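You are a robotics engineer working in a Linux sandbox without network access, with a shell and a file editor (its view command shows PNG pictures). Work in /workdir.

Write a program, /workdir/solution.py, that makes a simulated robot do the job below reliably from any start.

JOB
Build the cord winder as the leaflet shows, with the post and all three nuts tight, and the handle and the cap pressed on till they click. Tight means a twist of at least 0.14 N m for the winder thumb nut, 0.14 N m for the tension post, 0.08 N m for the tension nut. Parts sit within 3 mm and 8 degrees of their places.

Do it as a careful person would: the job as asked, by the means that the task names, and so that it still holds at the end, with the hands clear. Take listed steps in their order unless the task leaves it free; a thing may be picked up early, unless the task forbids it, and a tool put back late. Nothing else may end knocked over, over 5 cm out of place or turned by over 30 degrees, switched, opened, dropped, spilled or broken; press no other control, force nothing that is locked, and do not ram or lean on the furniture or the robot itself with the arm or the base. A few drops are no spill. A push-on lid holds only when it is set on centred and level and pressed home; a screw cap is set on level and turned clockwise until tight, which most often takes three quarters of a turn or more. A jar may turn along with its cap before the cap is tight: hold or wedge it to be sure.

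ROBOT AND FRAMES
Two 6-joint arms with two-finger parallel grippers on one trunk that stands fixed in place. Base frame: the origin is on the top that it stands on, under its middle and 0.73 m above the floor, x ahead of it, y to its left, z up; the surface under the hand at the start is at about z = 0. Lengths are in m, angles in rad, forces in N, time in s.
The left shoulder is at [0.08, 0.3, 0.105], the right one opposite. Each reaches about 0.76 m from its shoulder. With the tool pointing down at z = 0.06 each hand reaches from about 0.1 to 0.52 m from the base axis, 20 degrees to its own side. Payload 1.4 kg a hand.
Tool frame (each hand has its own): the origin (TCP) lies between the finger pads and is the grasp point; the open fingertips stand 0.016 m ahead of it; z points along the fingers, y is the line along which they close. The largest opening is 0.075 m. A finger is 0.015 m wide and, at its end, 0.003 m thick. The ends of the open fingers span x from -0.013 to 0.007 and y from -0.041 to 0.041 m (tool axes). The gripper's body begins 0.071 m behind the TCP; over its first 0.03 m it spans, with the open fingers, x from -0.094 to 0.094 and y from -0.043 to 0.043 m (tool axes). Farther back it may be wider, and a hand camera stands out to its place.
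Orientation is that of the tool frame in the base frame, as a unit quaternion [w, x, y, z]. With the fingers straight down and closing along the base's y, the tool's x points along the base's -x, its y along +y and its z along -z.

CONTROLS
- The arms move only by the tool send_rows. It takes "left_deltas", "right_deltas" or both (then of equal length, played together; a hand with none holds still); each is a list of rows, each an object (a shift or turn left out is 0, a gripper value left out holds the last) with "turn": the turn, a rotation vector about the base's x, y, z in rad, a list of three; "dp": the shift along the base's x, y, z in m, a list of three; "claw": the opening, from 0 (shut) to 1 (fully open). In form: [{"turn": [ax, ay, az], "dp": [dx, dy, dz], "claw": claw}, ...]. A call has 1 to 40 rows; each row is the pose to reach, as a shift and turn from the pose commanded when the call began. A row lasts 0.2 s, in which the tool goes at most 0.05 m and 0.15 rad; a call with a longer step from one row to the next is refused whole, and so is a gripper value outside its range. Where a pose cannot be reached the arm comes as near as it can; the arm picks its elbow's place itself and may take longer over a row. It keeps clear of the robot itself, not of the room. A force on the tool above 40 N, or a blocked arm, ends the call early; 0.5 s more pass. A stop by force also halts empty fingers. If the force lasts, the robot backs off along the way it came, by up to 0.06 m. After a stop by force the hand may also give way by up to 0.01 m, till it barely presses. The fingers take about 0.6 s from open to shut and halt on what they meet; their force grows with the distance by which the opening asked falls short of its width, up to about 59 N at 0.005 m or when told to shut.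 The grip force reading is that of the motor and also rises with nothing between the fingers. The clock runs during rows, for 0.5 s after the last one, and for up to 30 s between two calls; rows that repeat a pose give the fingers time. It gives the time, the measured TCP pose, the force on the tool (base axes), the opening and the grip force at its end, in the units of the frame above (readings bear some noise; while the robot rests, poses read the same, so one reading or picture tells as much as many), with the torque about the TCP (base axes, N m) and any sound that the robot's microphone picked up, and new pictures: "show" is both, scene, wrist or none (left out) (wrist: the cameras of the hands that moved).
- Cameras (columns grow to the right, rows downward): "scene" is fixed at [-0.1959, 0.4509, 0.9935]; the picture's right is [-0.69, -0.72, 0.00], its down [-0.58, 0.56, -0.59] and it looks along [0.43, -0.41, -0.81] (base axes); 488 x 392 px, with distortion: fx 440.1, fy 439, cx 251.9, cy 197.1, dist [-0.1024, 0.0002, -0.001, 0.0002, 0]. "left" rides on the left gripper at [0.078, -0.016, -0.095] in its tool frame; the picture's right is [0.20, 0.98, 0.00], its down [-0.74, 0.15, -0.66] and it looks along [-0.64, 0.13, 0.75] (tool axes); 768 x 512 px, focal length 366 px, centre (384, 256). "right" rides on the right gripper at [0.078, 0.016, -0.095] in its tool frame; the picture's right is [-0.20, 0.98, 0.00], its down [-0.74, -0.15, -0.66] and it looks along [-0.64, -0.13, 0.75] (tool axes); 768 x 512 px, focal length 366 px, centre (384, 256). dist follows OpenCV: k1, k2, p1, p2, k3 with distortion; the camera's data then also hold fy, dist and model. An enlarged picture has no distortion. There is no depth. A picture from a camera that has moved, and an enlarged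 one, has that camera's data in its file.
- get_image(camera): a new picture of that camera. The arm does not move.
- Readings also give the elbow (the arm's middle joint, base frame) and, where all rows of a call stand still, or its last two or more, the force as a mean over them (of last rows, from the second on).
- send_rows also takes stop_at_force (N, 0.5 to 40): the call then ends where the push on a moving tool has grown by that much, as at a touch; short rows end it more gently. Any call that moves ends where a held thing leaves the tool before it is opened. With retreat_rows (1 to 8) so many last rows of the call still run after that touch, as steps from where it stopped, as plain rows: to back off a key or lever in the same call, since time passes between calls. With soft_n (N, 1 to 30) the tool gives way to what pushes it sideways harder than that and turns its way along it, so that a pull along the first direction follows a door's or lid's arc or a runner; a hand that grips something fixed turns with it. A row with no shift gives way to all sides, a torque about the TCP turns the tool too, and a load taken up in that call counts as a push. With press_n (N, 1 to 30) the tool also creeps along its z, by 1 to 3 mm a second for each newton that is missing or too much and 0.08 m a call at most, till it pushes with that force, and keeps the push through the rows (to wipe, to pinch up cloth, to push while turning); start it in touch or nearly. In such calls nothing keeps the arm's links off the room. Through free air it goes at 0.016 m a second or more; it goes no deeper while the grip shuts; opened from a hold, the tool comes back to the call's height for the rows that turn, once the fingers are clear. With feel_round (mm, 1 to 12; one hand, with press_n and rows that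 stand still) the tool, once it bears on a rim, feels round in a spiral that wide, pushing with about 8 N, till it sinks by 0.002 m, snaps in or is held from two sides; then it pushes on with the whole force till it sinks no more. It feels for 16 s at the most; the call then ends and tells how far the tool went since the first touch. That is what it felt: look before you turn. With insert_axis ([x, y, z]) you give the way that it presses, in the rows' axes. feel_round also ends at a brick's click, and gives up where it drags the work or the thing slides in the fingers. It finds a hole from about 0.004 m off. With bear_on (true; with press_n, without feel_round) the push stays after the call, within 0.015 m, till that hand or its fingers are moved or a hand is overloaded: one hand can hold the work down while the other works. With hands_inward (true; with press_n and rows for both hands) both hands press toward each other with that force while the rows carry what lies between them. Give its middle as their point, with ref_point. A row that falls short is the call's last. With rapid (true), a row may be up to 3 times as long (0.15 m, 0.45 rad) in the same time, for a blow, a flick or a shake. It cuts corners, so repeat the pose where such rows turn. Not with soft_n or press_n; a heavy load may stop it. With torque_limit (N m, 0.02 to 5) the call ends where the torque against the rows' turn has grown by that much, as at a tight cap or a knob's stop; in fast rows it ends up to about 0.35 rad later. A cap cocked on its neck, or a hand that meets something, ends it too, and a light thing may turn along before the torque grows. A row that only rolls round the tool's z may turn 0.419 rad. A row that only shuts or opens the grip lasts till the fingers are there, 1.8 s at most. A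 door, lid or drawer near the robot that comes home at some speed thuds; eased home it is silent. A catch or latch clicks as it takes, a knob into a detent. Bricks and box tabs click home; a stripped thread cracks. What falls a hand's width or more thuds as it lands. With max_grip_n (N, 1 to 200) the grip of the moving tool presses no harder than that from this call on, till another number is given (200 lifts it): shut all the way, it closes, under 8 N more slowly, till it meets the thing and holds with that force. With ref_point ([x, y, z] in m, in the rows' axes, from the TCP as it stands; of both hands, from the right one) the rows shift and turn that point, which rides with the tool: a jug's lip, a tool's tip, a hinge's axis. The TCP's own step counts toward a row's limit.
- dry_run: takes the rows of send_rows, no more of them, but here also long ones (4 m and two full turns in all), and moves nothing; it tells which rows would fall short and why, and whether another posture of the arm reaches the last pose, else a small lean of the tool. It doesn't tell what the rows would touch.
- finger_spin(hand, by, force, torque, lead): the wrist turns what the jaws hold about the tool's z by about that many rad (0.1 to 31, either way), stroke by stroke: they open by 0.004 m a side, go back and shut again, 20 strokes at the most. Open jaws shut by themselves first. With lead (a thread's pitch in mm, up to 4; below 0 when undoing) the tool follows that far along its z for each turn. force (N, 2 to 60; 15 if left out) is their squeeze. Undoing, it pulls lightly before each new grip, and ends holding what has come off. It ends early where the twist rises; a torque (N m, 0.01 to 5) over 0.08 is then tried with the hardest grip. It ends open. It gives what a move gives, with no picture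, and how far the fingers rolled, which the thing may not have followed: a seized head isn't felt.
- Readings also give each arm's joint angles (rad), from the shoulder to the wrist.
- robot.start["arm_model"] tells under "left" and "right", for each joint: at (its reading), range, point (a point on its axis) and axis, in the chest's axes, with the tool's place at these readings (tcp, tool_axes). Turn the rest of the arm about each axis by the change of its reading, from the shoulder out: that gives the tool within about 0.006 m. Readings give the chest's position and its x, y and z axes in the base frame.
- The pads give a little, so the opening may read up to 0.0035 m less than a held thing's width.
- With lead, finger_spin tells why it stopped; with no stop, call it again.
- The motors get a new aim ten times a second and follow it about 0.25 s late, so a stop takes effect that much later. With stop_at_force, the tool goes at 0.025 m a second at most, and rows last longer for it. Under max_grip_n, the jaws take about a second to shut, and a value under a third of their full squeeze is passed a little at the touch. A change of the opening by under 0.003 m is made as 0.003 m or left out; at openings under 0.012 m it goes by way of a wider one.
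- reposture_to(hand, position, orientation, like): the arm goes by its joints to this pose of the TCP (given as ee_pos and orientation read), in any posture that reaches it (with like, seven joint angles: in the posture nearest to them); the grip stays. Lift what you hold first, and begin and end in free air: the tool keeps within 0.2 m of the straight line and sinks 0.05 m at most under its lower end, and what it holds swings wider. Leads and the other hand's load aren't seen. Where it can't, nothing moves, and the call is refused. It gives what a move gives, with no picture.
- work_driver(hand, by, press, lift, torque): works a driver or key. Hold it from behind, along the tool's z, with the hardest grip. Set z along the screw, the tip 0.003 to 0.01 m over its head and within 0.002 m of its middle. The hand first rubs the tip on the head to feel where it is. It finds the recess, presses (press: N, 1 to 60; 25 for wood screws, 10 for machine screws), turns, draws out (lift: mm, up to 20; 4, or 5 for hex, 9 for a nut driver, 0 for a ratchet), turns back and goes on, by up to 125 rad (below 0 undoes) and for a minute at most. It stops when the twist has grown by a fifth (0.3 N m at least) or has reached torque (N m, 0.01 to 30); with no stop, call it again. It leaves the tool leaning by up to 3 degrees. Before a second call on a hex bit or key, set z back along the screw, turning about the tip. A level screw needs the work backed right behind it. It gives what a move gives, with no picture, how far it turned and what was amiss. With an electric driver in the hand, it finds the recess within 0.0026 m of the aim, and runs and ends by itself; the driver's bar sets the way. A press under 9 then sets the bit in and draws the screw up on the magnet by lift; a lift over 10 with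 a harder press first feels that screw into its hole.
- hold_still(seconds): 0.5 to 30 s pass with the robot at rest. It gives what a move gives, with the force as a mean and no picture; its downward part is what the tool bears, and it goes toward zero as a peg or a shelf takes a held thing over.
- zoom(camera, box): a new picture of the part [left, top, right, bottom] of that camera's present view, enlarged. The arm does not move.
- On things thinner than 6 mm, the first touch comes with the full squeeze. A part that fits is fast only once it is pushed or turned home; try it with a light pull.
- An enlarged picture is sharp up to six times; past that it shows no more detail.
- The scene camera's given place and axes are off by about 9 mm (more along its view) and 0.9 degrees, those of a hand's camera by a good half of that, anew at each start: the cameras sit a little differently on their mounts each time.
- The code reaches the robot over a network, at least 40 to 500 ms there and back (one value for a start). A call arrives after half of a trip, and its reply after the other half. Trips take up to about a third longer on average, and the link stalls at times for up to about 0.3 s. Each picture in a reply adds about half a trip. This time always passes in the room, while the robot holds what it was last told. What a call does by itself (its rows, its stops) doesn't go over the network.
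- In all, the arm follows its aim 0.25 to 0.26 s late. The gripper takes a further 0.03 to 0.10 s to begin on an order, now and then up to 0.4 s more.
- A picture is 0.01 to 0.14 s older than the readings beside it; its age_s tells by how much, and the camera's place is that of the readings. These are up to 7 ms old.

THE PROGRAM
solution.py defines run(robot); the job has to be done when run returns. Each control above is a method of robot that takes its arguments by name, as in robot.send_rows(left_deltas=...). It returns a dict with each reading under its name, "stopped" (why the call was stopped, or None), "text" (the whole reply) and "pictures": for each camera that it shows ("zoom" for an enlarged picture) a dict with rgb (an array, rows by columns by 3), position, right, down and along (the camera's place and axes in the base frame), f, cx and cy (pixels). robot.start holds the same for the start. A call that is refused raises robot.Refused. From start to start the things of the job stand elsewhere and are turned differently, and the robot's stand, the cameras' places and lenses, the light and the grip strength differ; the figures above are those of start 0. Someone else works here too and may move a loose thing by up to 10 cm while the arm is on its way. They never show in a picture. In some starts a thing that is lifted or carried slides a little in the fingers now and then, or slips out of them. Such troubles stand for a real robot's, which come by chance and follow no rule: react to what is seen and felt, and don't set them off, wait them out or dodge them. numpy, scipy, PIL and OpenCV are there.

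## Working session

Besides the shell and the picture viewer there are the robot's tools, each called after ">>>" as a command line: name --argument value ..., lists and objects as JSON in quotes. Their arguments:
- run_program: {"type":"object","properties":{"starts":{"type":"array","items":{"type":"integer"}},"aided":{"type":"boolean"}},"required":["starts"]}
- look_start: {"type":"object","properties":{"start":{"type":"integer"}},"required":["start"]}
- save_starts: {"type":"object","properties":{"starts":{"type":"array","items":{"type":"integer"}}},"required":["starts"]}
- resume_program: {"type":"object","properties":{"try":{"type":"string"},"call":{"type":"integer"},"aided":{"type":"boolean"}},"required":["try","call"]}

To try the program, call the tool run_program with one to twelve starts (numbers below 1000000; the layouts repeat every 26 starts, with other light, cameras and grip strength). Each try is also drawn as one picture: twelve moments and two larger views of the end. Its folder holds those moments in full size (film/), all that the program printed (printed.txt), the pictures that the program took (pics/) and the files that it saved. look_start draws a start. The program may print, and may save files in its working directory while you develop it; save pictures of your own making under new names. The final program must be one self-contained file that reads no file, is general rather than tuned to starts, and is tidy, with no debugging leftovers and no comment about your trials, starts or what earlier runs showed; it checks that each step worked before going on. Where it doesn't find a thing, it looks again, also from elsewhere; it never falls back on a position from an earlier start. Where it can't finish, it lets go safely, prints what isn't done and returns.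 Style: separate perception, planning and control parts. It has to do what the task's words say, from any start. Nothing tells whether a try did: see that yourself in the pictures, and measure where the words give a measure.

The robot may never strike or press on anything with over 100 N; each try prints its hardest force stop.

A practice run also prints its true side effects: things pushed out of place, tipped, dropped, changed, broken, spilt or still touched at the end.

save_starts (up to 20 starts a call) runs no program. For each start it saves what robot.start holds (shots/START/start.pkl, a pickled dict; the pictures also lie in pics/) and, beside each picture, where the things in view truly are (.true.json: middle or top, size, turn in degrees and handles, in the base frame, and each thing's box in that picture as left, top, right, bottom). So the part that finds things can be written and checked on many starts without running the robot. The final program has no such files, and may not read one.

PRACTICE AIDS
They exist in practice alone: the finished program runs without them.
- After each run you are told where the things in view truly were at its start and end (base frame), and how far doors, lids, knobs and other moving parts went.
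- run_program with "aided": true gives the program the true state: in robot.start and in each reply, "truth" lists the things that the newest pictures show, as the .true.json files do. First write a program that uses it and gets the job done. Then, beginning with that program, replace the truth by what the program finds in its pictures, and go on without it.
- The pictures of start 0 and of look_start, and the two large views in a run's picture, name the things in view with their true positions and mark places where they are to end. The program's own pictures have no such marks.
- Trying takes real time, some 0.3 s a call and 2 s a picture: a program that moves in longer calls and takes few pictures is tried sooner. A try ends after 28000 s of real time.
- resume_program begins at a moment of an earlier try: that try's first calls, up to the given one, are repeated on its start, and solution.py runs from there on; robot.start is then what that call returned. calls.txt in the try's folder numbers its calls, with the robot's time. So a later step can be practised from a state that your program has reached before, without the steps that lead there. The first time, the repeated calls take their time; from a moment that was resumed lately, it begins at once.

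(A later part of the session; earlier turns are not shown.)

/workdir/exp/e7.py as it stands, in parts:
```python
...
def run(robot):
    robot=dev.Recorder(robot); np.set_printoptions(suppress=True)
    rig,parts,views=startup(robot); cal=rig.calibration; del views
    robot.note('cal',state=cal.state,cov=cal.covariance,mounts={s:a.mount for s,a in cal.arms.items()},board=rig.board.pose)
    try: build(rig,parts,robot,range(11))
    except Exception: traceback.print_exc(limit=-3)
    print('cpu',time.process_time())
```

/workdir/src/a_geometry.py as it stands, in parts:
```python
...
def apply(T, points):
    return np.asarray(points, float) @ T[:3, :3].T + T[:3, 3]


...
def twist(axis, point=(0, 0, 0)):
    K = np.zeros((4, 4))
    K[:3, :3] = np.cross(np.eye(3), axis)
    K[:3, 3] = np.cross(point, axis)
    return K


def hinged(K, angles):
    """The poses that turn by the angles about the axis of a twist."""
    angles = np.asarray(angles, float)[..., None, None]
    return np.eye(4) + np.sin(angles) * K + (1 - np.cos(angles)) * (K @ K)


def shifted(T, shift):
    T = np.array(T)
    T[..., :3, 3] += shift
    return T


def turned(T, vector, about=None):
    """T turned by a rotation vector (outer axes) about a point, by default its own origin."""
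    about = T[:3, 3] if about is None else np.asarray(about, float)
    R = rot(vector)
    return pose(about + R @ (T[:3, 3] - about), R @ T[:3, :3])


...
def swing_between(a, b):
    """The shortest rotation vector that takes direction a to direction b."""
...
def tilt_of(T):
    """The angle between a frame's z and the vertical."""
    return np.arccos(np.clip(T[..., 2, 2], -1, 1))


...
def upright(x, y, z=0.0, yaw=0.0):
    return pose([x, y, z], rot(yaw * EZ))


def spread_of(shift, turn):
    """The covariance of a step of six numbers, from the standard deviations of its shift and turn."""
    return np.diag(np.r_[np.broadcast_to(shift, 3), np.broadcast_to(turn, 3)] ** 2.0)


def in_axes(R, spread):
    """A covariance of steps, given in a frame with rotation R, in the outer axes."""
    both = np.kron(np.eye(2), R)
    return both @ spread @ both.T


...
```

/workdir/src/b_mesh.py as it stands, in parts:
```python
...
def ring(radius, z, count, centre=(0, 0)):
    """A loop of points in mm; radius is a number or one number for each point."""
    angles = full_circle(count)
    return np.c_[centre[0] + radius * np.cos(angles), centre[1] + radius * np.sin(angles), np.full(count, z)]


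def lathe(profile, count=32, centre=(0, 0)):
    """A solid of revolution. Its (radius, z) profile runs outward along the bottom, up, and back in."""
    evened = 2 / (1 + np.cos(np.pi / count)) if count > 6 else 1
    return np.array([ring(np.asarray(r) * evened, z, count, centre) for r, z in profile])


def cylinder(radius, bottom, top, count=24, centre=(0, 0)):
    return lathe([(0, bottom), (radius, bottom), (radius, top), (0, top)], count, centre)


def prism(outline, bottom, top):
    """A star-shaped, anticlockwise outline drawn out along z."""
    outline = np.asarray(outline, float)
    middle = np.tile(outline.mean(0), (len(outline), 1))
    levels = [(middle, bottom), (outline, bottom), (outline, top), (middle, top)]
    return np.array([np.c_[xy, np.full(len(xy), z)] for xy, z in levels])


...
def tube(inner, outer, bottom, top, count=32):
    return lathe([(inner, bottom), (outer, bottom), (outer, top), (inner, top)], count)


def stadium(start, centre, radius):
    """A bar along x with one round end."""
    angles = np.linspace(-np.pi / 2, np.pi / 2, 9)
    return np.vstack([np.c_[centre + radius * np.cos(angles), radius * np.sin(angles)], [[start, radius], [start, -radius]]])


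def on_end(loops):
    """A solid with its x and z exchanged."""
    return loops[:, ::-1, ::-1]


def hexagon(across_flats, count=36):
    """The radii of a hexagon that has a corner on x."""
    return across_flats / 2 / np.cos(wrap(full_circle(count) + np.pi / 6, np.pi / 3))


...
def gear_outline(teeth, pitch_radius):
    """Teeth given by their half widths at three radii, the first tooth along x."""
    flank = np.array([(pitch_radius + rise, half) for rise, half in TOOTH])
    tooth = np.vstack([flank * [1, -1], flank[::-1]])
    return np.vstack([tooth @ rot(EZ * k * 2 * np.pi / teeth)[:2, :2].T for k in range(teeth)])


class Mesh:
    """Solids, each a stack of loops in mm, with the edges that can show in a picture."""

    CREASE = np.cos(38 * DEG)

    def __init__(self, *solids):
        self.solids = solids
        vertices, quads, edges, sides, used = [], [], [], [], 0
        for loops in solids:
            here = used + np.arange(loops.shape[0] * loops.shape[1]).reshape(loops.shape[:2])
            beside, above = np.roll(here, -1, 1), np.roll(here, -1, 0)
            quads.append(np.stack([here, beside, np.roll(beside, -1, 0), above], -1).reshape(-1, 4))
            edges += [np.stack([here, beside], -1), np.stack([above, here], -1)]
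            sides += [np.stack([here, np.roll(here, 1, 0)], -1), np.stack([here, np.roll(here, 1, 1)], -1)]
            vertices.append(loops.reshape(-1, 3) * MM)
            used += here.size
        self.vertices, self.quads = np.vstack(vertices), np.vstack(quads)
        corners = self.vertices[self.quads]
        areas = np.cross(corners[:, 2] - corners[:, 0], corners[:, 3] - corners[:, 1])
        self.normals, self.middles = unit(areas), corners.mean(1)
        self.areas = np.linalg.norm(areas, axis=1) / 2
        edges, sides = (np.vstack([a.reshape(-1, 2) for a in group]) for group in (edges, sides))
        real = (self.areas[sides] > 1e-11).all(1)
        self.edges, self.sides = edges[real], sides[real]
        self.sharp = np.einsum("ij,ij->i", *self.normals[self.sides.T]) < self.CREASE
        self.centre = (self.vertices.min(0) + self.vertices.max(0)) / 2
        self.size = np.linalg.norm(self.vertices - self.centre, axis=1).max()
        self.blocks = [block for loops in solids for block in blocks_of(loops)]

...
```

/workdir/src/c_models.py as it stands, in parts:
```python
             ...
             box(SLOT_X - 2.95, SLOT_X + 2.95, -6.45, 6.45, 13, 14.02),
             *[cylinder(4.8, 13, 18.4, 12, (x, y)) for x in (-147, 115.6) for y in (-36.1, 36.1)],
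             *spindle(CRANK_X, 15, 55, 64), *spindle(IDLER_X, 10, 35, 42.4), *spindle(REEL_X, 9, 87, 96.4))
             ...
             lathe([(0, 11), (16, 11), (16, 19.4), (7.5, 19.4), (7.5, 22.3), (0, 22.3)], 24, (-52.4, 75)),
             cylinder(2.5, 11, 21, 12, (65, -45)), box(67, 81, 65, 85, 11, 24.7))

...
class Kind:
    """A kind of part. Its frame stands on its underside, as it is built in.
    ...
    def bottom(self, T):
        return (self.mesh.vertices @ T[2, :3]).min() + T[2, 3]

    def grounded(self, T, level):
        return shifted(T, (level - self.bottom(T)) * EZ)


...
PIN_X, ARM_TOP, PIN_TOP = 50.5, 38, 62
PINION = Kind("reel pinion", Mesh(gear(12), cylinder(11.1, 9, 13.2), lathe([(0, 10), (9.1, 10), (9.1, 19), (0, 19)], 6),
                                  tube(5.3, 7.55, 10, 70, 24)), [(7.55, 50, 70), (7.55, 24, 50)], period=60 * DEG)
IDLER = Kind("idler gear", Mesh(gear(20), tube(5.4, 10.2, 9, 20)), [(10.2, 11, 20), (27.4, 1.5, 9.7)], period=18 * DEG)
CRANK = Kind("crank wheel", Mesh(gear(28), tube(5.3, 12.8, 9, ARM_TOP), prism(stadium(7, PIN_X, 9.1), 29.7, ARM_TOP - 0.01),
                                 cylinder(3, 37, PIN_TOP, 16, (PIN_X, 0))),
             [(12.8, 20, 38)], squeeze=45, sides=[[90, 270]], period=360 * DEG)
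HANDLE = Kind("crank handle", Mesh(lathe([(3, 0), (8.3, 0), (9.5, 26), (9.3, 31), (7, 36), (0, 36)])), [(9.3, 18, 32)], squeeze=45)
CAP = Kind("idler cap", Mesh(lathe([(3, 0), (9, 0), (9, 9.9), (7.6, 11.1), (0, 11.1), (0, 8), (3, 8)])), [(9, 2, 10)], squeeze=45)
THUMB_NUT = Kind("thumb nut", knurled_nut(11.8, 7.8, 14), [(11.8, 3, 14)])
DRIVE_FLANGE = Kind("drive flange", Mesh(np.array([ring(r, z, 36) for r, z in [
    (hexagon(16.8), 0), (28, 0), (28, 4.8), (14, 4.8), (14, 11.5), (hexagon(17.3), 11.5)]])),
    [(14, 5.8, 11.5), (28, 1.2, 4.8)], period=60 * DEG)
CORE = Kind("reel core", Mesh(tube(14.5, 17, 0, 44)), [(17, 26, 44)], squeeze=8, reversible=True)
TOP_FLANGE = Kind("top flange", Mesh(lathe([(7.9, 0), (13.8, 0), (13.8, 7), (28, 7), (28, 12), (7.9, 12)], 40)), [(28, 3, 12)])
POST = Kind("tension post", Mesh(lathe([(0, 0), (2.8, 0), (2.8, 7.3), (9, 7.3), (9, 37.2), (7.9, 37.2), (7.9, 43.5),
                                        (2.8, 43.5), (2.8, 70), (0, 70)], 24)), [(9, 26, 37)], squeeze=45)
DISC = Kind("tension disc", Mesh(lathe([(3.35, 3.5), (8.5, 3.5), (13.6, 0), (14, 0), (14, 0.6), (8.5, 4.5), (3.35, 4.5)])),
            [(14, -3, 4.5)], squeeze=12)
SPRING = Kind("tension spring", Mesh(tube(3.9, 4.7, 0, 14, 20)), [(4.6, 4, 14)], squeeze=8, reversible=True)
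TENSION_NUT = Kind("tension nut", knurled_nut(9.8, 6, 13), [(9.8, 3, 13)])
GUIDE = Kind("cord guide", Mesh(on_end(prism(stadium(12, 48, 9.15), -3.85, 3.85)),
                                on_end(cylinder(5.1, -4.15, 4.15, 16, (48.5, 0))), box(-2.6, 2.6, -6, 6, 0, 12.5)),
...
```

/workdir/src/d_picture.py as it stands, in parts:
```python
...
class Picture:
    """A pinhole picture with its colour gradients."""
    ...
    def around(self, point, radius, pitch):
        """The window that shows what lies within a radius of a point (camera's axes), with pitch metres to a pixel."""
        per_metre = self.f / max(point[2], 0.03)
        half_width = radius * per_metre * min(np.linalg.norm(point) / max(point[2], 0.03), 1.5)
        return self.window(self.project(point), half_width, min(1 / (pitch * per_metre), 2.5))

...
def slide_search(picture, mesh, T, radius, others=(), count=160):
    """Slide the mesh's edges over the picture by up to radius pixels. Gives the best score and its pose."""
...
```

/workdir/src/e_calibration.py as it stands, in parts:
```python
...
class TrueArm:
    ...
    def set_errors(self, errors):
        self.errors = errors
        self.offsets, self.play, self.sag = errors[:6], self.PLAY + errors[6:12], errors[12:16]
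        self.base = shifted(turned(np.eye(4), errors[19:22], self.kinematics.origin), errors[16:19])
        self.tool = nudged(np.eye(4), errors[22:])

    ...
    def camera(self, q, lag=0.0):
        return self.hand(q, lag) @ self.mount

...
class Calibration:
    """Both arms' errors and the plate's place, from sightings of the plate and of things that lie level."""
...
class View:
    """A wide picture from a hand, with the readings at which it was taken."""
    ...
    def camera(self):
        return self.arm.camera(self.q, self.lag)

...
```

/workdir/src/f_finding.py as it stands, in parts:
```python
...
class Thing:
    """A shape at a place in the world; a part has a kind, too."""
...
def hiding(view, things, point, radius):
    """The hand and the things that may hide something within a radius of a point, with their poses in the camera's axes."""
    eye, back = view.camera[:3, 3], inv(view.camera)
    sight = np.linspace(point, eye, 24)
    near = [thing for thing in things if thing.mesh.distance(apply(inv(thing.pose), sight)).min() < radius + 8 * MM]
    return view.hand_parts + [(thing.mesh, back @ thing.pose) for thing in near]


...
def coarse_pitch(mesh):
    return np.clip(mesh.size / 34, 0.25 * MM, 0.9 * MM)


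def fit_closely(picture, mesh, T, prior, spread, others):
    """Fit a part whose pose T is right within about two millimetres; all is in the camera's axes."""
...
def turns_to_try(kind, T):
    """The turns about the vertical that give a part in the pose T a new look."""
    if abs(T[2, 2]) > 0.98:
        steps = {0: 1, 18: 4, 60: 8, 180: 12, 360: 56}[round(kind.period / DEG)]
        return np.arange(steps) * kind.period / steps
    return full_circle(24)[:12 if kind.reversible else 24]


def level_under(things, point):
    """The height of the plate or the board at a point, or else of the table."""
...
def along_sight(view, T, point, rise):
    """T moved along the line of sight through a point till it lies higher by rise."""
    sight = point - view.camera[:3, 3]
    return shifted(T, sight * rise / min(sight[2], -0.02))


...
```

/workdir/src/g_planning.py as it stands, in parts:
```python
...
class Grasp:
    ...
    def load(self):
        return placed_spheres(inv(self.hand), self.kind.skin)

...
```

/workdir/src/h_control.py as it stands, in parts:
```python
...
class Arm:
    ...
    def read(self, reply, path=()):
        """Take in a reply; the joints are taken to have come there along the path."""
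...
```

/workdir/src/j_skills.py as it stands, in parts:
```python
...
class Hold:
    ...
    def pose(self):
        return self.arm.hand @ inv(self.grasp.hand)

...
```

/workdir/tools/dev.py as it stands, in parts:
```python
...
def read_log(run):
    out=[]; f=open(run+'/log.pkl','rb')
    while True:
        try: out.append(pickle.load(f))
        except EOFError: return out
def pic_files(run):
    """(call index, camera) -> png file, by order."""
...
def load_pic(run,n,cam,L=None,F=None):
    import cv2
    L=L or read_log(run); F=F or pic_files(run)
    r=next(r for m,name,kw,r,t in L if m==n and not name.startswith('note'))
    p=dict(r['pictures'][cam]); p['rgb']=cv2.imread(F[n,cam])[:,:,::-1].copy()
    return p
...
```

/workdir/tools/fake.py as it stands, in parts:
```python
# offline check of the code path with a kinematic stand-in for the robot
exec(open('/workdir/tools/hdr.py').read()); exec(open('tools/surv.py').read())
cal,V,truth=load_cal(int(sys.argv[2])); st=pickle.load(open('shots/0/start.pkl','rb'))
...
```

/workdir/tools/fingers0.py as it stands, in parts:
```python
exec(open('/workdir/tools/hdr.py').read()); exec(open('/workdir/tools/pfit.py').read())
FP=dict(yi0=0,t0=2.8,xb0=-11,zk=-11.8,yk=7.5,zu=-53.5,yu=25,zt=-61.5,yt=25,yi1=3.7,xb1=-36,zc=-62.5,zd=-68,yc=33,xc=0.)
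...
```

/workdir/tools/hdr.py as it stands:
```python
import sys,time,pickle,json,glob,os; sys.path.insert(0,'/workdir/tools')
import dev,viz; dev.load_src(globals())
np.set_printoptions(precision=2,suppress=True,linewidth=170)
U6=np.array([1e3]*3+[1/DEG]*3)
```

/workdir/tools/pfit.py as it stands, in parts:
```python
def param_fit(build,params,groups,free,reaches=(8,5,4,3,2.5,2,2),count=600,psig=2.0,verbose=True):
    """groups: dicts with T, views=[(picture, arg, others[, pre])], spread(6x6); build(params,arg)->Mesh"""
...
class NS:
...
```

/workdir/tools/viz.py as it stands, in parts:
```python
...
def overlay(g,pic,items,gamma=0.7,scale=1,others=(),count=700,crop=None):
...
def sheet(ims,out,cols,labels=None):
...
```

View /workdir/v/m.png

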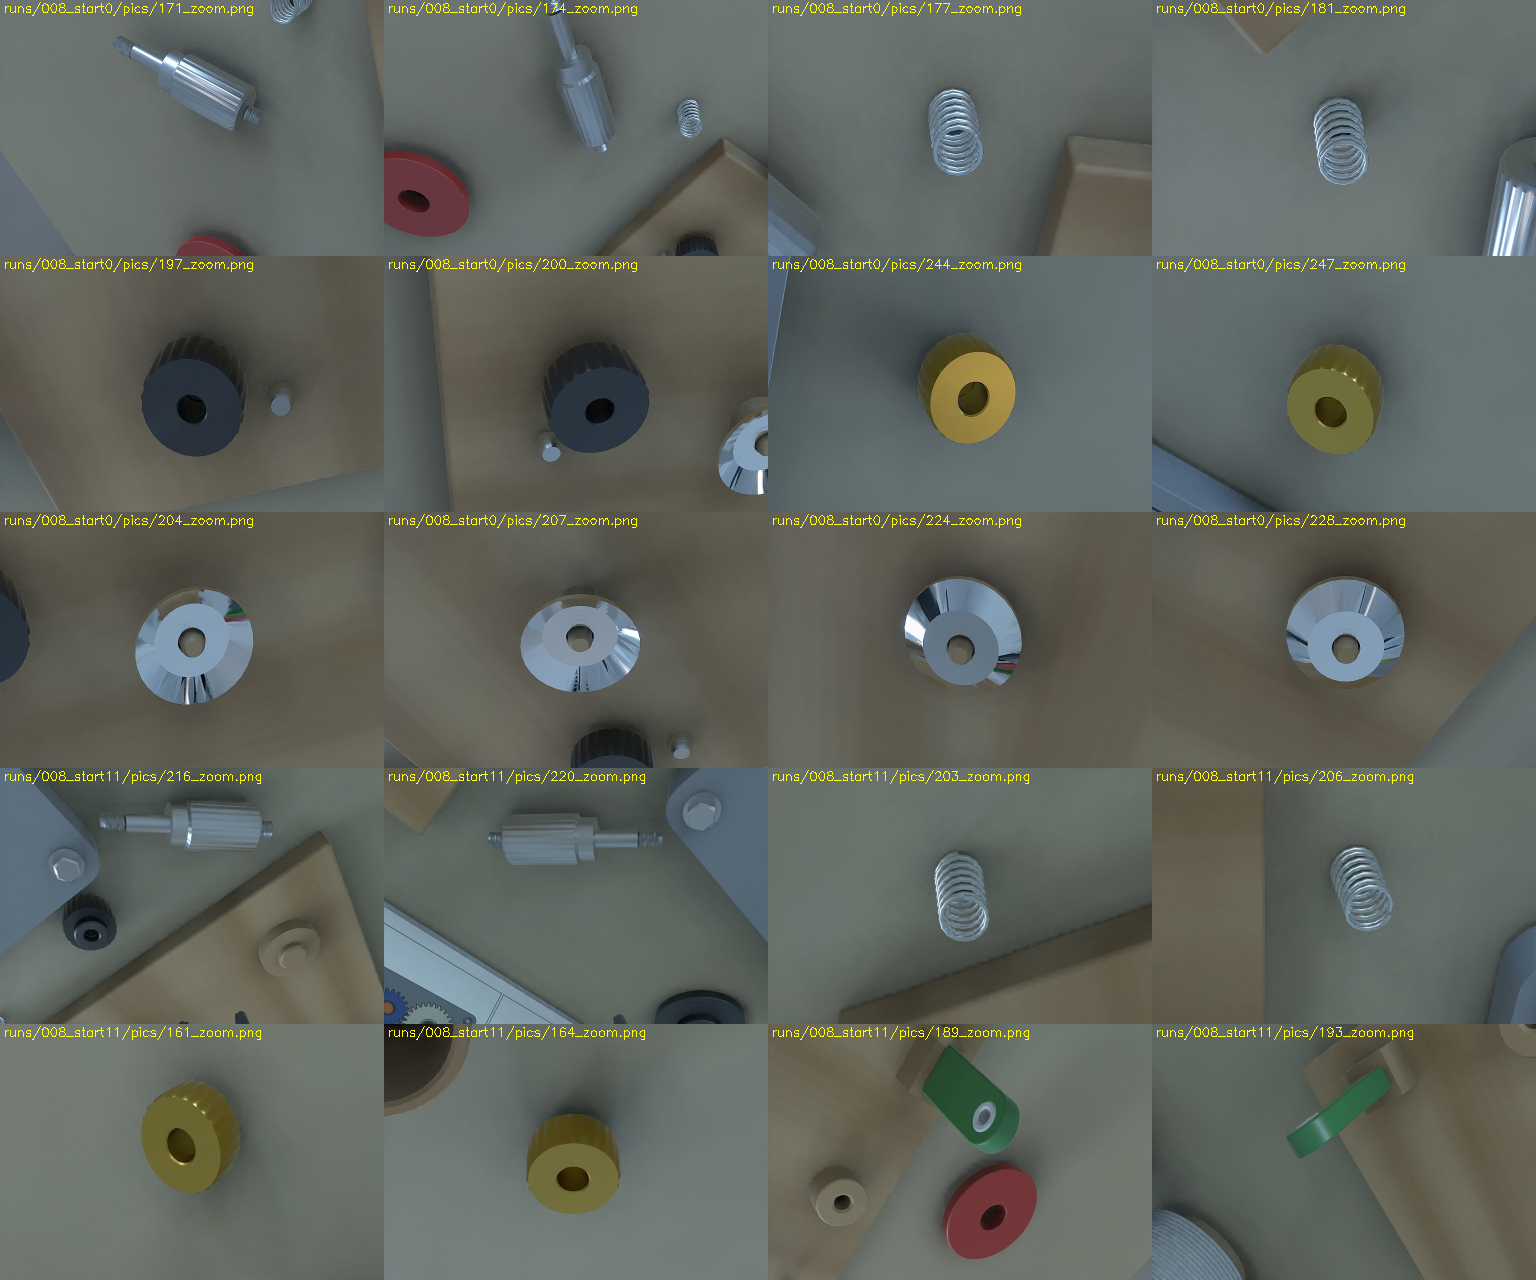

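```bash
cd /workdir && cat > tools/data.py <<'E'
# loading noted views of parts from runs
def run_views(run,tags=('note:part',)):
    L=dev.read_log(run); F=dev.pic_files(run); start=dict(L[0][3])
    for c in start['pictures']: start['pictures'][c]['rgb']=np.zeros((512,768,3),np.uint8)
    cal=Calibration(start); c=[kw for n,name,kw,r,t in L if name=='note:cal'][0]
    cal.state=c['state']; cal.covariance=c['cov']; cal.plate=upright(*cal.state[:2],0,cal.state[2])
    for s,a in cal.arms.items(): a.set_errors(cal.state[cal.slots[s]]); a.mount=c['mounts'][s]
    things=[Thing(PLATE,cal.plate),Thing(BOARD,c['board'])]
    for n,name,kw,r,t in L:
        if name in tags and (n,'zoom') in F:
            v=View(copy.copy(cal.arms[kw['side']]),kw['q'],kw['lag'],kw['gap'],None)
            v.arm.camera=lambda q,lag,C=kw['camera']:C
            v.load=lambda run=run,n=n,L=L,F=F:Picture(dev.load_pic(run,n,'zoom',L,F))
            v.wide=lambda run=run,n=n,L=L,F=F,s=kw['side']:Picture(dev.load_pic(run,n-1,s,L,F))
            v.kw=kw; v.things=things; v.label=run[-9:]+':'+F[n,'zoom'][-12:-9]
            yield v
KINDS={k.name:k for k in KIT}
E
cat > tools/parts1.py <<'E'
exec(open('/workdir/tools/hdr.py').read()); exec(open('/workdir/tools/data.py').read()); exec(open('/workdir/tools/pfit.py').read())
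V=[v for run in ['runs/008_start0','runs/008_start11']+sorted(glob.glob('runs/010_*')) for v in run_views(run)]
def nut(p): return Mesh(lathe([(p.cb,0),(p.hub,0),(p.hub,p.zh),(p.r,p.zh+.01),(p.r,p.h-p.ch),(p.rt,p.h),(p.rb,p.h),(p.rb,3),(p.cb,3)]))
S={
'crank handle':(lambda p:Mesh(lathe([(p.rh,0),(p.r0,0),(p.r1,p.z1),(p.r2,p.z2),(p.r3,p.z3),(p.r4,p.h),(0,p.h),(0,20),(p.rh,20)])),dict(rh=4.2,r0=7,r1=8.3,z1=2,r2=9.5,z2=24,r3=8.8,z3=34,r4=6.5,h=36),'rh r0 r1 z1 r2 z2 r3 z3 r4 h'),
'thumb nut':(nut,dict(cb=4.5,hub=7.8,zh=4,r=11.8,h=14,ch=.8,rt=11.3,rb=3.4),'cb hub zh r ch rt rb'),
'tension nut':(nut,dict(cb=4.5,hub=6,zh=3,r=9.8,h=13,ch=.8,rt=9.2,rb=3.4),'zh r ch rt rb'),
'tension disc':(lambda p:Mesh(lathe([(p.rb,p.h-p.t),(p.ri,p.h-p.t),(p.r-.01,0),(p.r,0),(p.r,p.t),(p.rf,p.h),(p.rb,p.h)])),dict(rb=3.35,ri=8.5,rf=8.5,r=14,h=4.6,t=.9),'rb ri rf r h t'),
'tension spring':(lambda p:Mesh(tube(p.ri,p.r,0,p.h,20)),dict(ri=3.9,r=4.7,h=14),'ri r h'),
'tension post':(lambda p:Mesh(lathe([(0,0),(p.rs,0),(p.rs,p.z1),(p.r,p.z1+.01),(p.r,p.z2),(p.rc,p.z2+.5),(p.rc,p.z3),(p.rt,p.z3+.01),(p.rt,70),(0,70)],24)),dict(rs=2.8,z1=7.3,r=9,z2=37,rc=7.9,z3=43.5,rt=2.8),'rs z1 r z2 rc z3 rt'),
'idler cap':(lambda p:Mesh(lathe([(3,0),(p.r,0),(p.r,p.z),(p.rt,p.h),(0,p.h),(0,8),(3,8)])),dict(r=9,z=9.9,rt=7.6,h=11.1),'r z rt h'),
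'reel core':(lambda p:Mesh(tube(p.ri,p.r,0,p.h)),dict(ri=14.5,r=17,h=44),'ri r h'),
'top flange':(lambda p:Mesh(lathe([(p.rb,0),(13.8,0),(13.8,p.z),(p.r,p.z),(p.r,p.h),(p.rb,p.h)],40)),dict(rb=7.9,z=7,r=28,h=12),'rb z r h'),
'drive flange':(lambda p:Mesh(np.array([ring(r,z,36) for r,z in[(hexagon(p.a0),0),(p.r,0),(p.r,p.z),(p.rh,p.z),(p.rh,p.h),(hexagon(p.a1),p.h)]])),dict(a0=16.8,r=28,z=4.8,rh=14,h=11.5,a1=17.3),'a0 r z rh h a1'),
'idler gear':(lambda p:Mesh(prism(gear_outline(20,p.pr),0,p.t),tube(p.rb,p.rh,9,p.h)),dict(pr=25,t=9.7,rb=5.4,rh=10.2,h=20),'pr t rb rh h'),
'reel pinion':(lambda p:Mesh(prism(gear_outline(12,p.pr),0,p.t),cylinder(p.rc,9,p.zc),lathe([(0,10),(p.rx,10),(p.rx,p.zx),(0,p.zx)],6),tube(p.rb,p.r,10,p.h,24)),dict(pr=15,t=9.7,rc=11.1,zc=13.2,rx=9.1,zx=19,rb=5.3,r=7.55,h=70),'pr t rc zc rx zx rb r h'),
'crank wheel':(lambda p:Mesh(prism(gear_outline(28,p.pr),0,p.t),tube(p.rb,p.rh,9,p.za),prism(stadium(7,p.px,p.w),p.z0,p.za-.01),cylinder(p.rp,37,p.zp,16,(p.px,0))),dict(pr=35,t=9.7,rb=5.3,rh=12.8,za=38,px=50.5,w=9.1,z0=29.7,rp=3,zp=62),'pr t rb rh za px w z0 rp zp'),
'cord guide':(lambda p:Mesh(on_end(prism(stadium(12,p.zc,p.w),-p.t,p.t)),on_end(cylinder(p.re,-p.t-.3,p.t+.3,16,(p.ze,0))),box(-2.6,2.6,-6,6,0,12.5)),dict(zc=48,w=9.15,t=3.85,re=5.1,ze=48.5),'zc w t re ze'),
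}
for name in sys.argv[1:]:
    build,p0,free=S[name]; k0=KINDS[name]; kind=Kind(name,build(NS(p0)),k0.waists*1e3,sides=k0.sides,period=k0.period,reversible=k0.reversible)
    G=[]
    for v in V:
        if v.kw['name']!=name: continue
        th=v.kw['truth']; pic=v.load(); mid=apply(v.camera@v.kw['fit'],k0.mesh.centre); tilt=th['tilt']*DEG
        if name!='crank handle' and th['centre'][2]>.015 and name in('drive flange',): continue
        if name=='crank handle' and v.label[-3:]=='274': tilt=np.pi
        mid[2]=th['centre'][2] if tilt!=np.pi else mid[2]
        back=inv(v.camera); pitch=coarse_pitch(kind.mesh)*1.3; win=pic.around(apply(back,mid),kind.mesh.size+.012,pitch); others=hiding(v,v.things,mid,kind.mesh.size)
        rest=min(kind.rests if not kind.reversible else kind.rests,key=lambda r:abs(tilt_of(r)-tilt)) if name!='tension disc' else pose(rotation=rot(EX*tilt))
        level=level_under(v.things,mid) if name not in('tension disc','cord guide') else kind.bottom(shifted(rest,mid-apply(rest,kind.mesh.centre)))
        T=shifted(rest,mid-apply(rest,kind.mesh.centre)); T=kind.grounded(T,level)
        c=sorted([slide_search(win,kind.mesh,back@t,int(.012*win.f/apply(back,mid)[2]),others) for t in hinged(twist(EZ,mid),turns_to_try(kind,T))@T],key=lambda x:-x[0])
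        sp=in_axes(back[:3,:3],spread_of([5*MM,5*MM,.5*MM],[.3*DEG,.3*DEG,10*DEG])); fits=[]
        for _,t in c[:4]:
            W=v.camera@t; m=apply(W,kind.mesh.centre); W=turned(W,swing_between(W[:3,:3]@rest[2,:3],EZ),m); W=along_sight(v,W,m,level-kind.bottom(W))
            f=fit_closely(pic,kind.mesh,back@W,back@W,sp,others); fits.append((f.support,f,back@W))
        _,f,prior=max(fits,key=lambda x:x[0]); pitch=coarse_pitch(kind.mesh)/2.6
        G.append(dict(T=f.pose,prior=prior,spread=sp,views=[(pic.around(apply(f.pose,kind.mesh.centre),kind.mesh.size*1.15,pitch),0,others)],v=v,level=level))
    print(name,len(G)); p=param_fit(lambda p,a:build(NS(p)),p0,G,free.split(),reaches=(6,5,4,3,2.5,2,2))
    m=build(NS(p)); print(' dz',np.array([(apply(g['v'].camera@g['T'],m.vertices)[:,2].min()-g['level'])*1e3 for g in G]))
    viz.sheet([viz.overlay(globals(),g['views'][0][0],[(m,g['T'])],count=160,crop=250) for g in G[:12]],'v/p_%s.png'%name.replace(' ','_'),6,[g['v'].label[-7:] for g in G])
E
python3 tools/parts1.py 'crank handle' 'thumb nut' 'tension nut' 'tension disc' 'tension spring' 'tension post' 'idler cap' 'reel core' 'top flange' 'drive flange' 'idler gear' 'reel pinion' 'crank wheel' 'cord guide'
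python3 - <<'E'
import cv2,numpy as np
ims=[cv2.imread('/workdir/v/p_%s.png'%n) for n in('crank_handle','thumb_nut','tension_disc')]
cv2.imwrite('/workdir/v/m.png',np.vstack(ims))
E
```

```text
crank handle 8
rh=5.33 r0=7.99 r1=9.47 z1=3.07 r2=9.42 z2=24.21(±1.8) r3=9.31 z3=33.64 r4=6.97 h=35.32
support [0.69 0.68 0.73 0.7  0.64 0.58 0.53 0.82]
 dz [-1.62 -1.33 -0.44 -0.86 -1.28 -1.24 -0.99  0.63]
thumb nut 9
cb=3.88 hub=7.44 zh=4.10 r=11.60 ch=-0.01 rt=11.60 rb=3.21
support [0.78 0.78 0.71 0.69 0.47 0.5  0.66 0.73 0.74]
 dz [ 0.31  0.06  1.01  0.61 -0.15 -0.43 -0.76 -0.81 -0.07]
tension nut 5
zh=4.21 r=9.76 ch=2.11(±0.4) rt=9.54 rb=3.67
support [0.85 0.83 0.78 0.88 0.76]
 dz [ 0.16  0.03  0.   -0.23  0.05]
tension disc 8
rb=2.60 ri=8.50(±2.0) rf=8.50(±2.0) r=14.36 h=3.80 t=0.02
support [0.82 0.83 0.36 0.81 0.82 0.78 0.74 0.8 ]
 dz [ 1.7   1.96  0.37 -2.17  2.63  1.41 -1.9  -1.38]
tension spring 5
ri=4.17 r=4.69 h=13.04
support [0.79 0.6  0.5  0.66 0.63]
 dz [ 0.14 -0.12 -0.02 -0.1  -0.02]
tension post 5
rs=2.66 z1=7.93 r=8.86 z2=36.63 rc=7.53 z3=43.70 rt=2.29
support [0.65 0.55 0.5  0.64 0.49]
 dz [ 0.9   0.14 -0.24  0.4  -0.32]
idler cap 5
r=8.95 z=9.90 rt=7.54 h=11.15
support [0.9  0.92 0.79 0.77 0.86]
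 dz [-0.98 -0.35  0.2   1.    0.06]
reel core 4
ri=14.52 r=17.05 h=43.11
support [0.87 0.74 0.8  0.79]
 dz [ 0.63  0.23 -1.   -0.27]
top flange 4
rb=8.11 z=5.34 r=28.72 h=10.45
support [0.95 0.97 0.94 0.96]
 dz [-0.28 -0.05 -0.11  0.18]
drive flange 8
a0=18.12 r=28.13 z=5.10 rh=14.19 h=11.25 a1=17.20
support [0.65 0.7  0.68 0.66 0.61 0.69 0.66 0.67]
 dz [ 0.24  0.22  0.12  0.32 -0.37 -0.54 -0.41 -0.4 ]
idler gear 9
pr=24.84 t=9.40 rb=5.28 rh=10.03 h=19.22
support [0.81 0.81 0.8  0.82 0.79 0.83 0.77 0.79 0.77]
 dz [ 0.01 -0.41 -0.33 -0.43  0.29  0.17  0.63 -0.09 -0.29]
reel pinion 9
pr=14.84 t=9.33 rc=11.18 zc=13.00 rx=8.59 zx=18.69(±0.3) rb=5.27 r=7.55 h=69.26
support [0.69 0.75 0.68 0.68 0.66 0.66 0.64 0.67 0.7 ]
 dz [-0.04  0.15 -0.07 -0.22 -0.04 -0.1  -0.14  0.07 -0.02]
crank wheel 5
pr=34.72 t=9.22 rb=5.28 rh=12.91 za=37.24 px=49.93 w=9.03 z0=29.31 rp=3.96 zp=60.05(±0.3)
support [0.76 0.75 0.73 0.73 0.72]
 dz [-0.39 -0.59  0.2   0.54 -0.14]
cord guide 4
zc=48.23 w=9.04 t=3.88 re=4.92 ze=48.89
support [0.92 0.93 0.93 0.88]
 dz [-0.27 -0.23  0.19  0.25]
```

View /workdir/v/m.png

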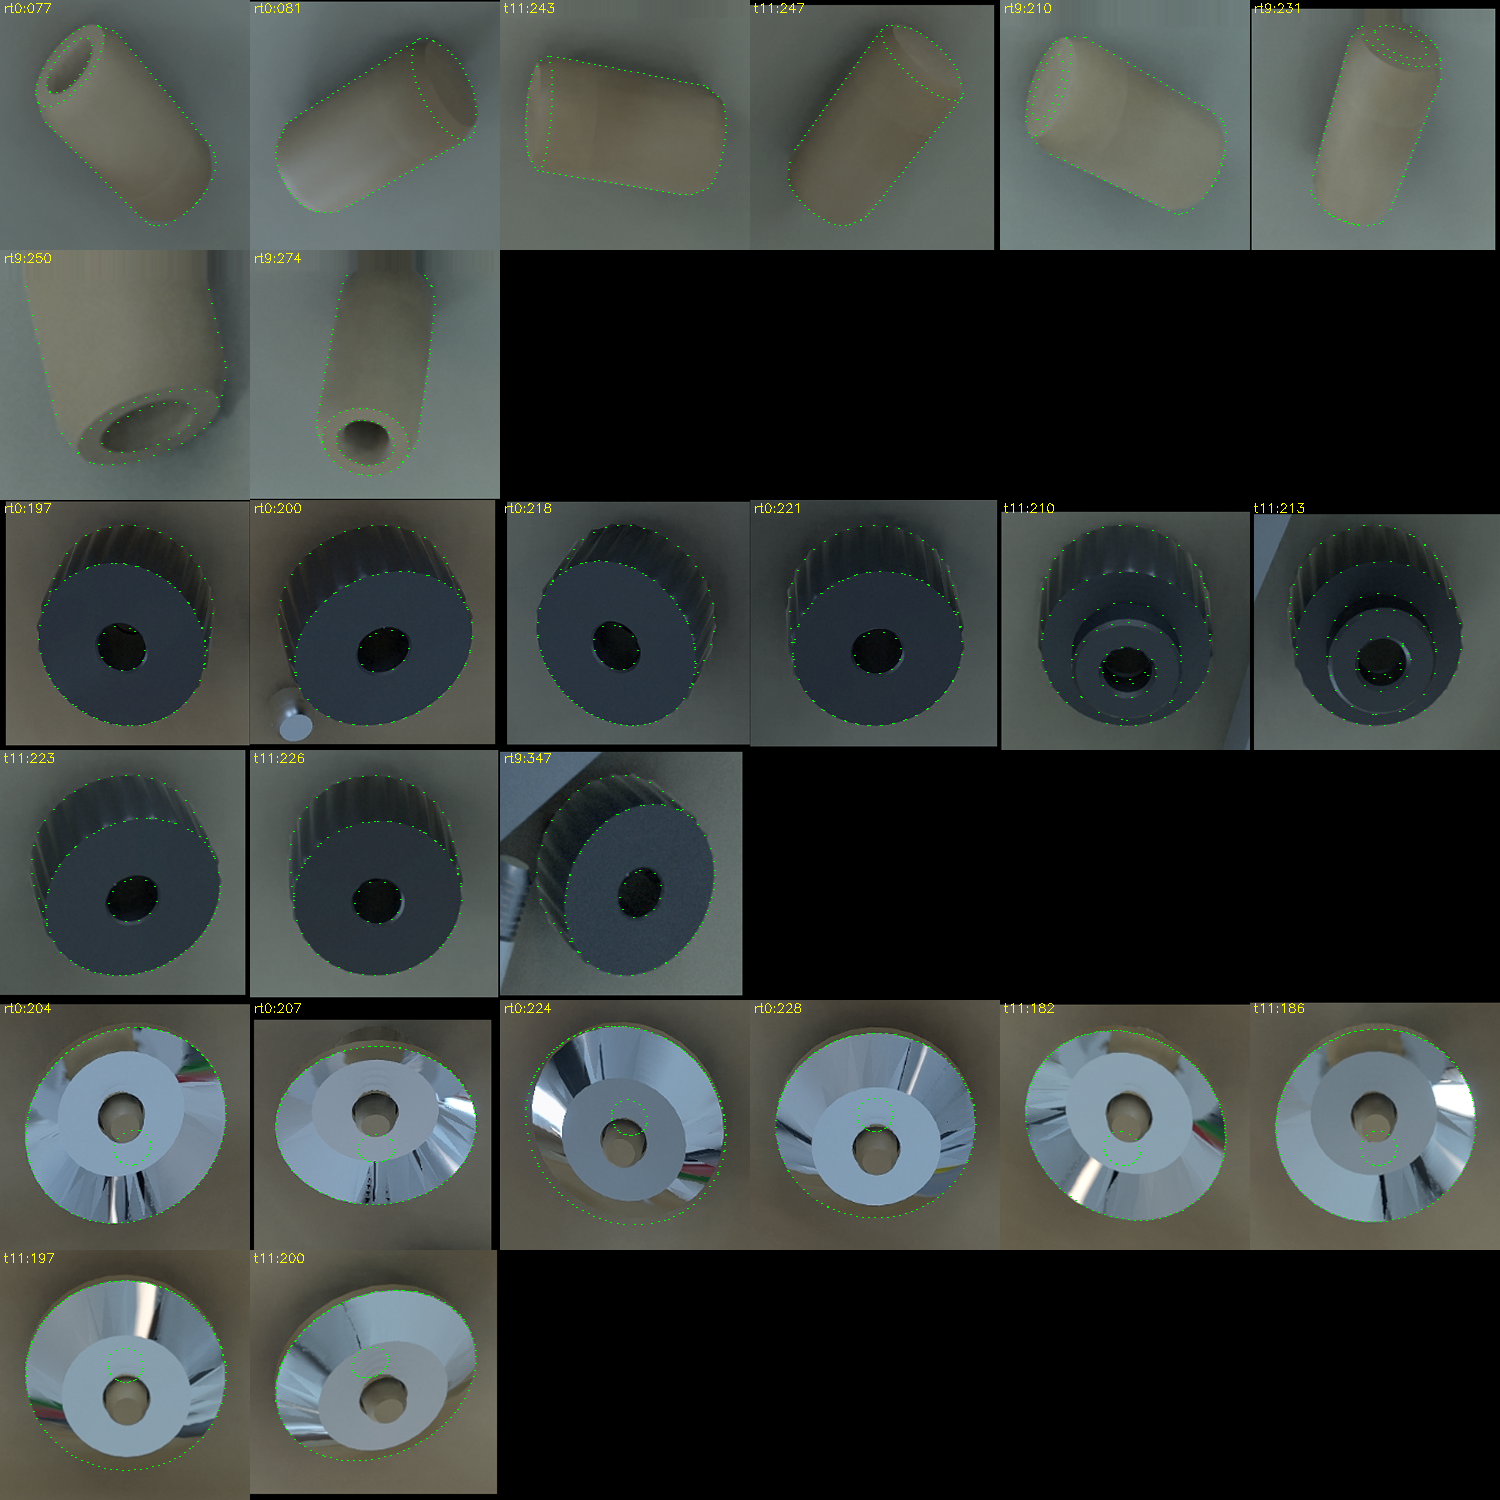

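```bash
cd /workdir && sed -i 's/CREASE = np.cos(38 \* DEG)/CREASE = np.cos(26 * DEG)/' src/b_mesh.py && sed -i 's/cylinder(4.8, 13, 18.4, 12, (x, y))/cylinder(4.8, 13, 18.4, 16, (x, y))/; s/cylinder(2.5, 11, 21, 12, (65, -45))/cylinder(2.5, 11, 21, 16, (65, -45))/' src/c_models.py && python3 - <<'E'
s=open('/workdir/tools/parts1.py').read()
s=s.replace("else pose(rotation=rot(EX*tilt))","else pose(rotation=rot(EX*(np.pi-tilt)))")
s=s.replace("        sp=in_axes(","""        if name=='crank handle' and tilt<3: c=[x for x in c if (x[1][:3,2]@x[1][:3,3]>0)==(v.label[-3:] in('077','250'))]
        sp=in_axes(""")
s=s.replace("dict(rb=3.35,ri=8.5,rf=8.5,r=14,h=4.6,t=.9)","dict(rb=3.3,ri=8,rf=8.3,r=14,h=4.8,t=1.)")
open('/workdir/tools/parts1.py','w').write(s)
E
python3 tools/parts1.py 'crank handle' 'tension disc' 
python3 - <<'E'
import cv2,numpy as np
ims=[cv2.imread('/workdir/v/p_%s.png'%n) for n in('crank_handle','tension_disc')]+[cv2.imread('/workdir/v/p_%s.png'%n)[:250] for n in('tension_post','tension_spring')]
cv2.imwrite('/workdir/v/m.png',np.vstack(ims))
E
```

```text
crank handle 8
rh=5.37 r0=8.03 r1=9.41 z1=0.66 r2=9.43 z2=23.89(±2.0) r3=9.41 z3=31.87 r4=7.63 h=34.95
support [0.63 0.63 0.68 0.65 0.66 0.66 0.35 0.62]
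 dz [-1.68 -1.72 -0.38 -0.86 -1.33 -1.14 -1.16  0.92]
tension disc 8
rb=3.43 ri=9.11 rf=9.19 r=14.27 h=3.75 t=0.01
support [0.93 0.89 0.87 0.89 0.93 0.9  0.85 0.87]
 dz [-0.22  0.03 -2.04  1.66  0.8  -0.42  1.83  2.23]
```

View /workdir/v/m.png

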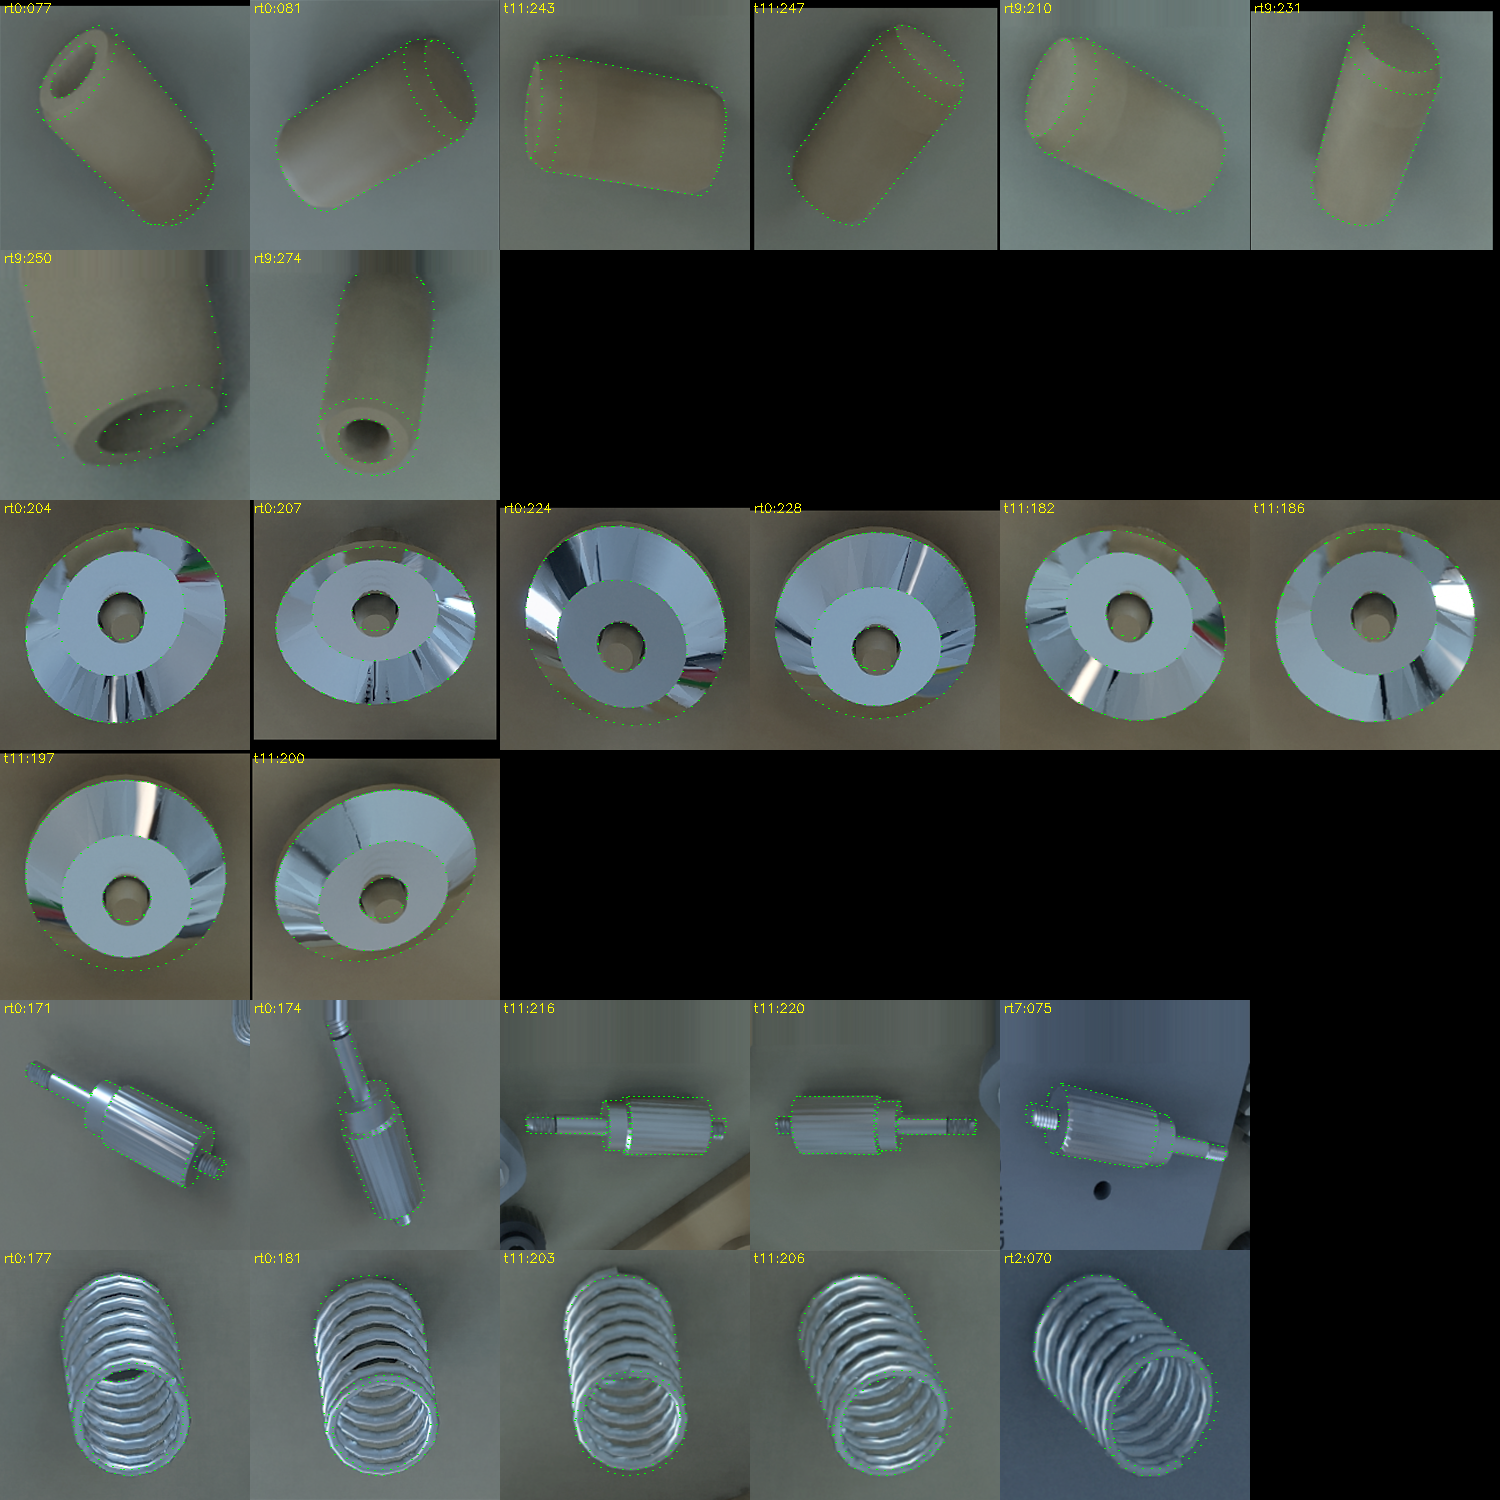

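```bash
cd /workdir && python3 - <<'E'
s=open('/workdir/src/b_mesh.py').read()
s=s.replace("""    CREASE = np.cos(26 * DEG)

    def __init__(self, *solids):""","""    def __init__(self, *solids, crease=38 * DEG):""").replace("< self.CREASE","< np.cos(crease)")
open('/workdir/src/b_mesh.py','w').write(s)
s=open('/workdir/tools/parts1.py').read()
s=s.replace("dict(rh=4.2,r0=7,r1=8.3,z1=2,r2=9.5,z2=24,r3=8.8,z3=34,r4=6.5,h=36),'rh r0 r1 z1 r2 z2 r3 z3 r4 h'","dict(rh=4.6,r0=7.6,r1=9.4,z1=4,r2=9.4,z2=27,r3=8.8,z3=34,r4=7.2,h=36),'rh r0 r1 z1 r2 z2 r3 z3 r4'")
s=s.replace("(p.rb,p.h)])),dict(rb=3.3,ri=8","(p.rb,p.h)]),crease=.4),dict(rb=3.3,ri=8")
s=s.replace("if name=='crank handle' and v.label[-3:]=='274': tilt=np.pi","if name=='crank handle' and v.label[-3:]=='274': tilt=np.pi\n        if v.label[-3:]=='250' or v.label[-5:]=='7:075': continue")
open('/workdir/tools/parts1.py','w').write(s)
E
python3 tools/parts1.py 'crank handle' 'tension post'
python3 - <<'E'
import cv2,numpy as np
ims=[cv2.imread('/workdir/v/p_%s.png'%n) for n in('crank_handle',)]+[cv2.imread('/workdir/v/p_%s.png'%n)[:250] for n in('crank_wheel','top_flange')]
cv2.imwrite('/workdir/v/m.png',np.vstack(ims))
E
```

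```text
crank handle 7
rh=5.28 r0=7.91 r1=9.38 z1=3.05 r2=9.44 z2=27.65(±1.6) r3=9.40 z3=32.06 r4=7.10
support [0.83 0.67 0.75 0.69 0.7  0.74 0.87]
 dz [-0.55 -0.67  0.22  0.18 -0.14 -0.18  0.35]
tension post 4
rs=2.75 z1=8.21 r=8.98 z2=36.69 rc=7.59 z3=43.77 rt=2.50
support [0.59 0.52 0.51 0.64]
 dz [ 0.55  0.02 -0.47  0.32]
```

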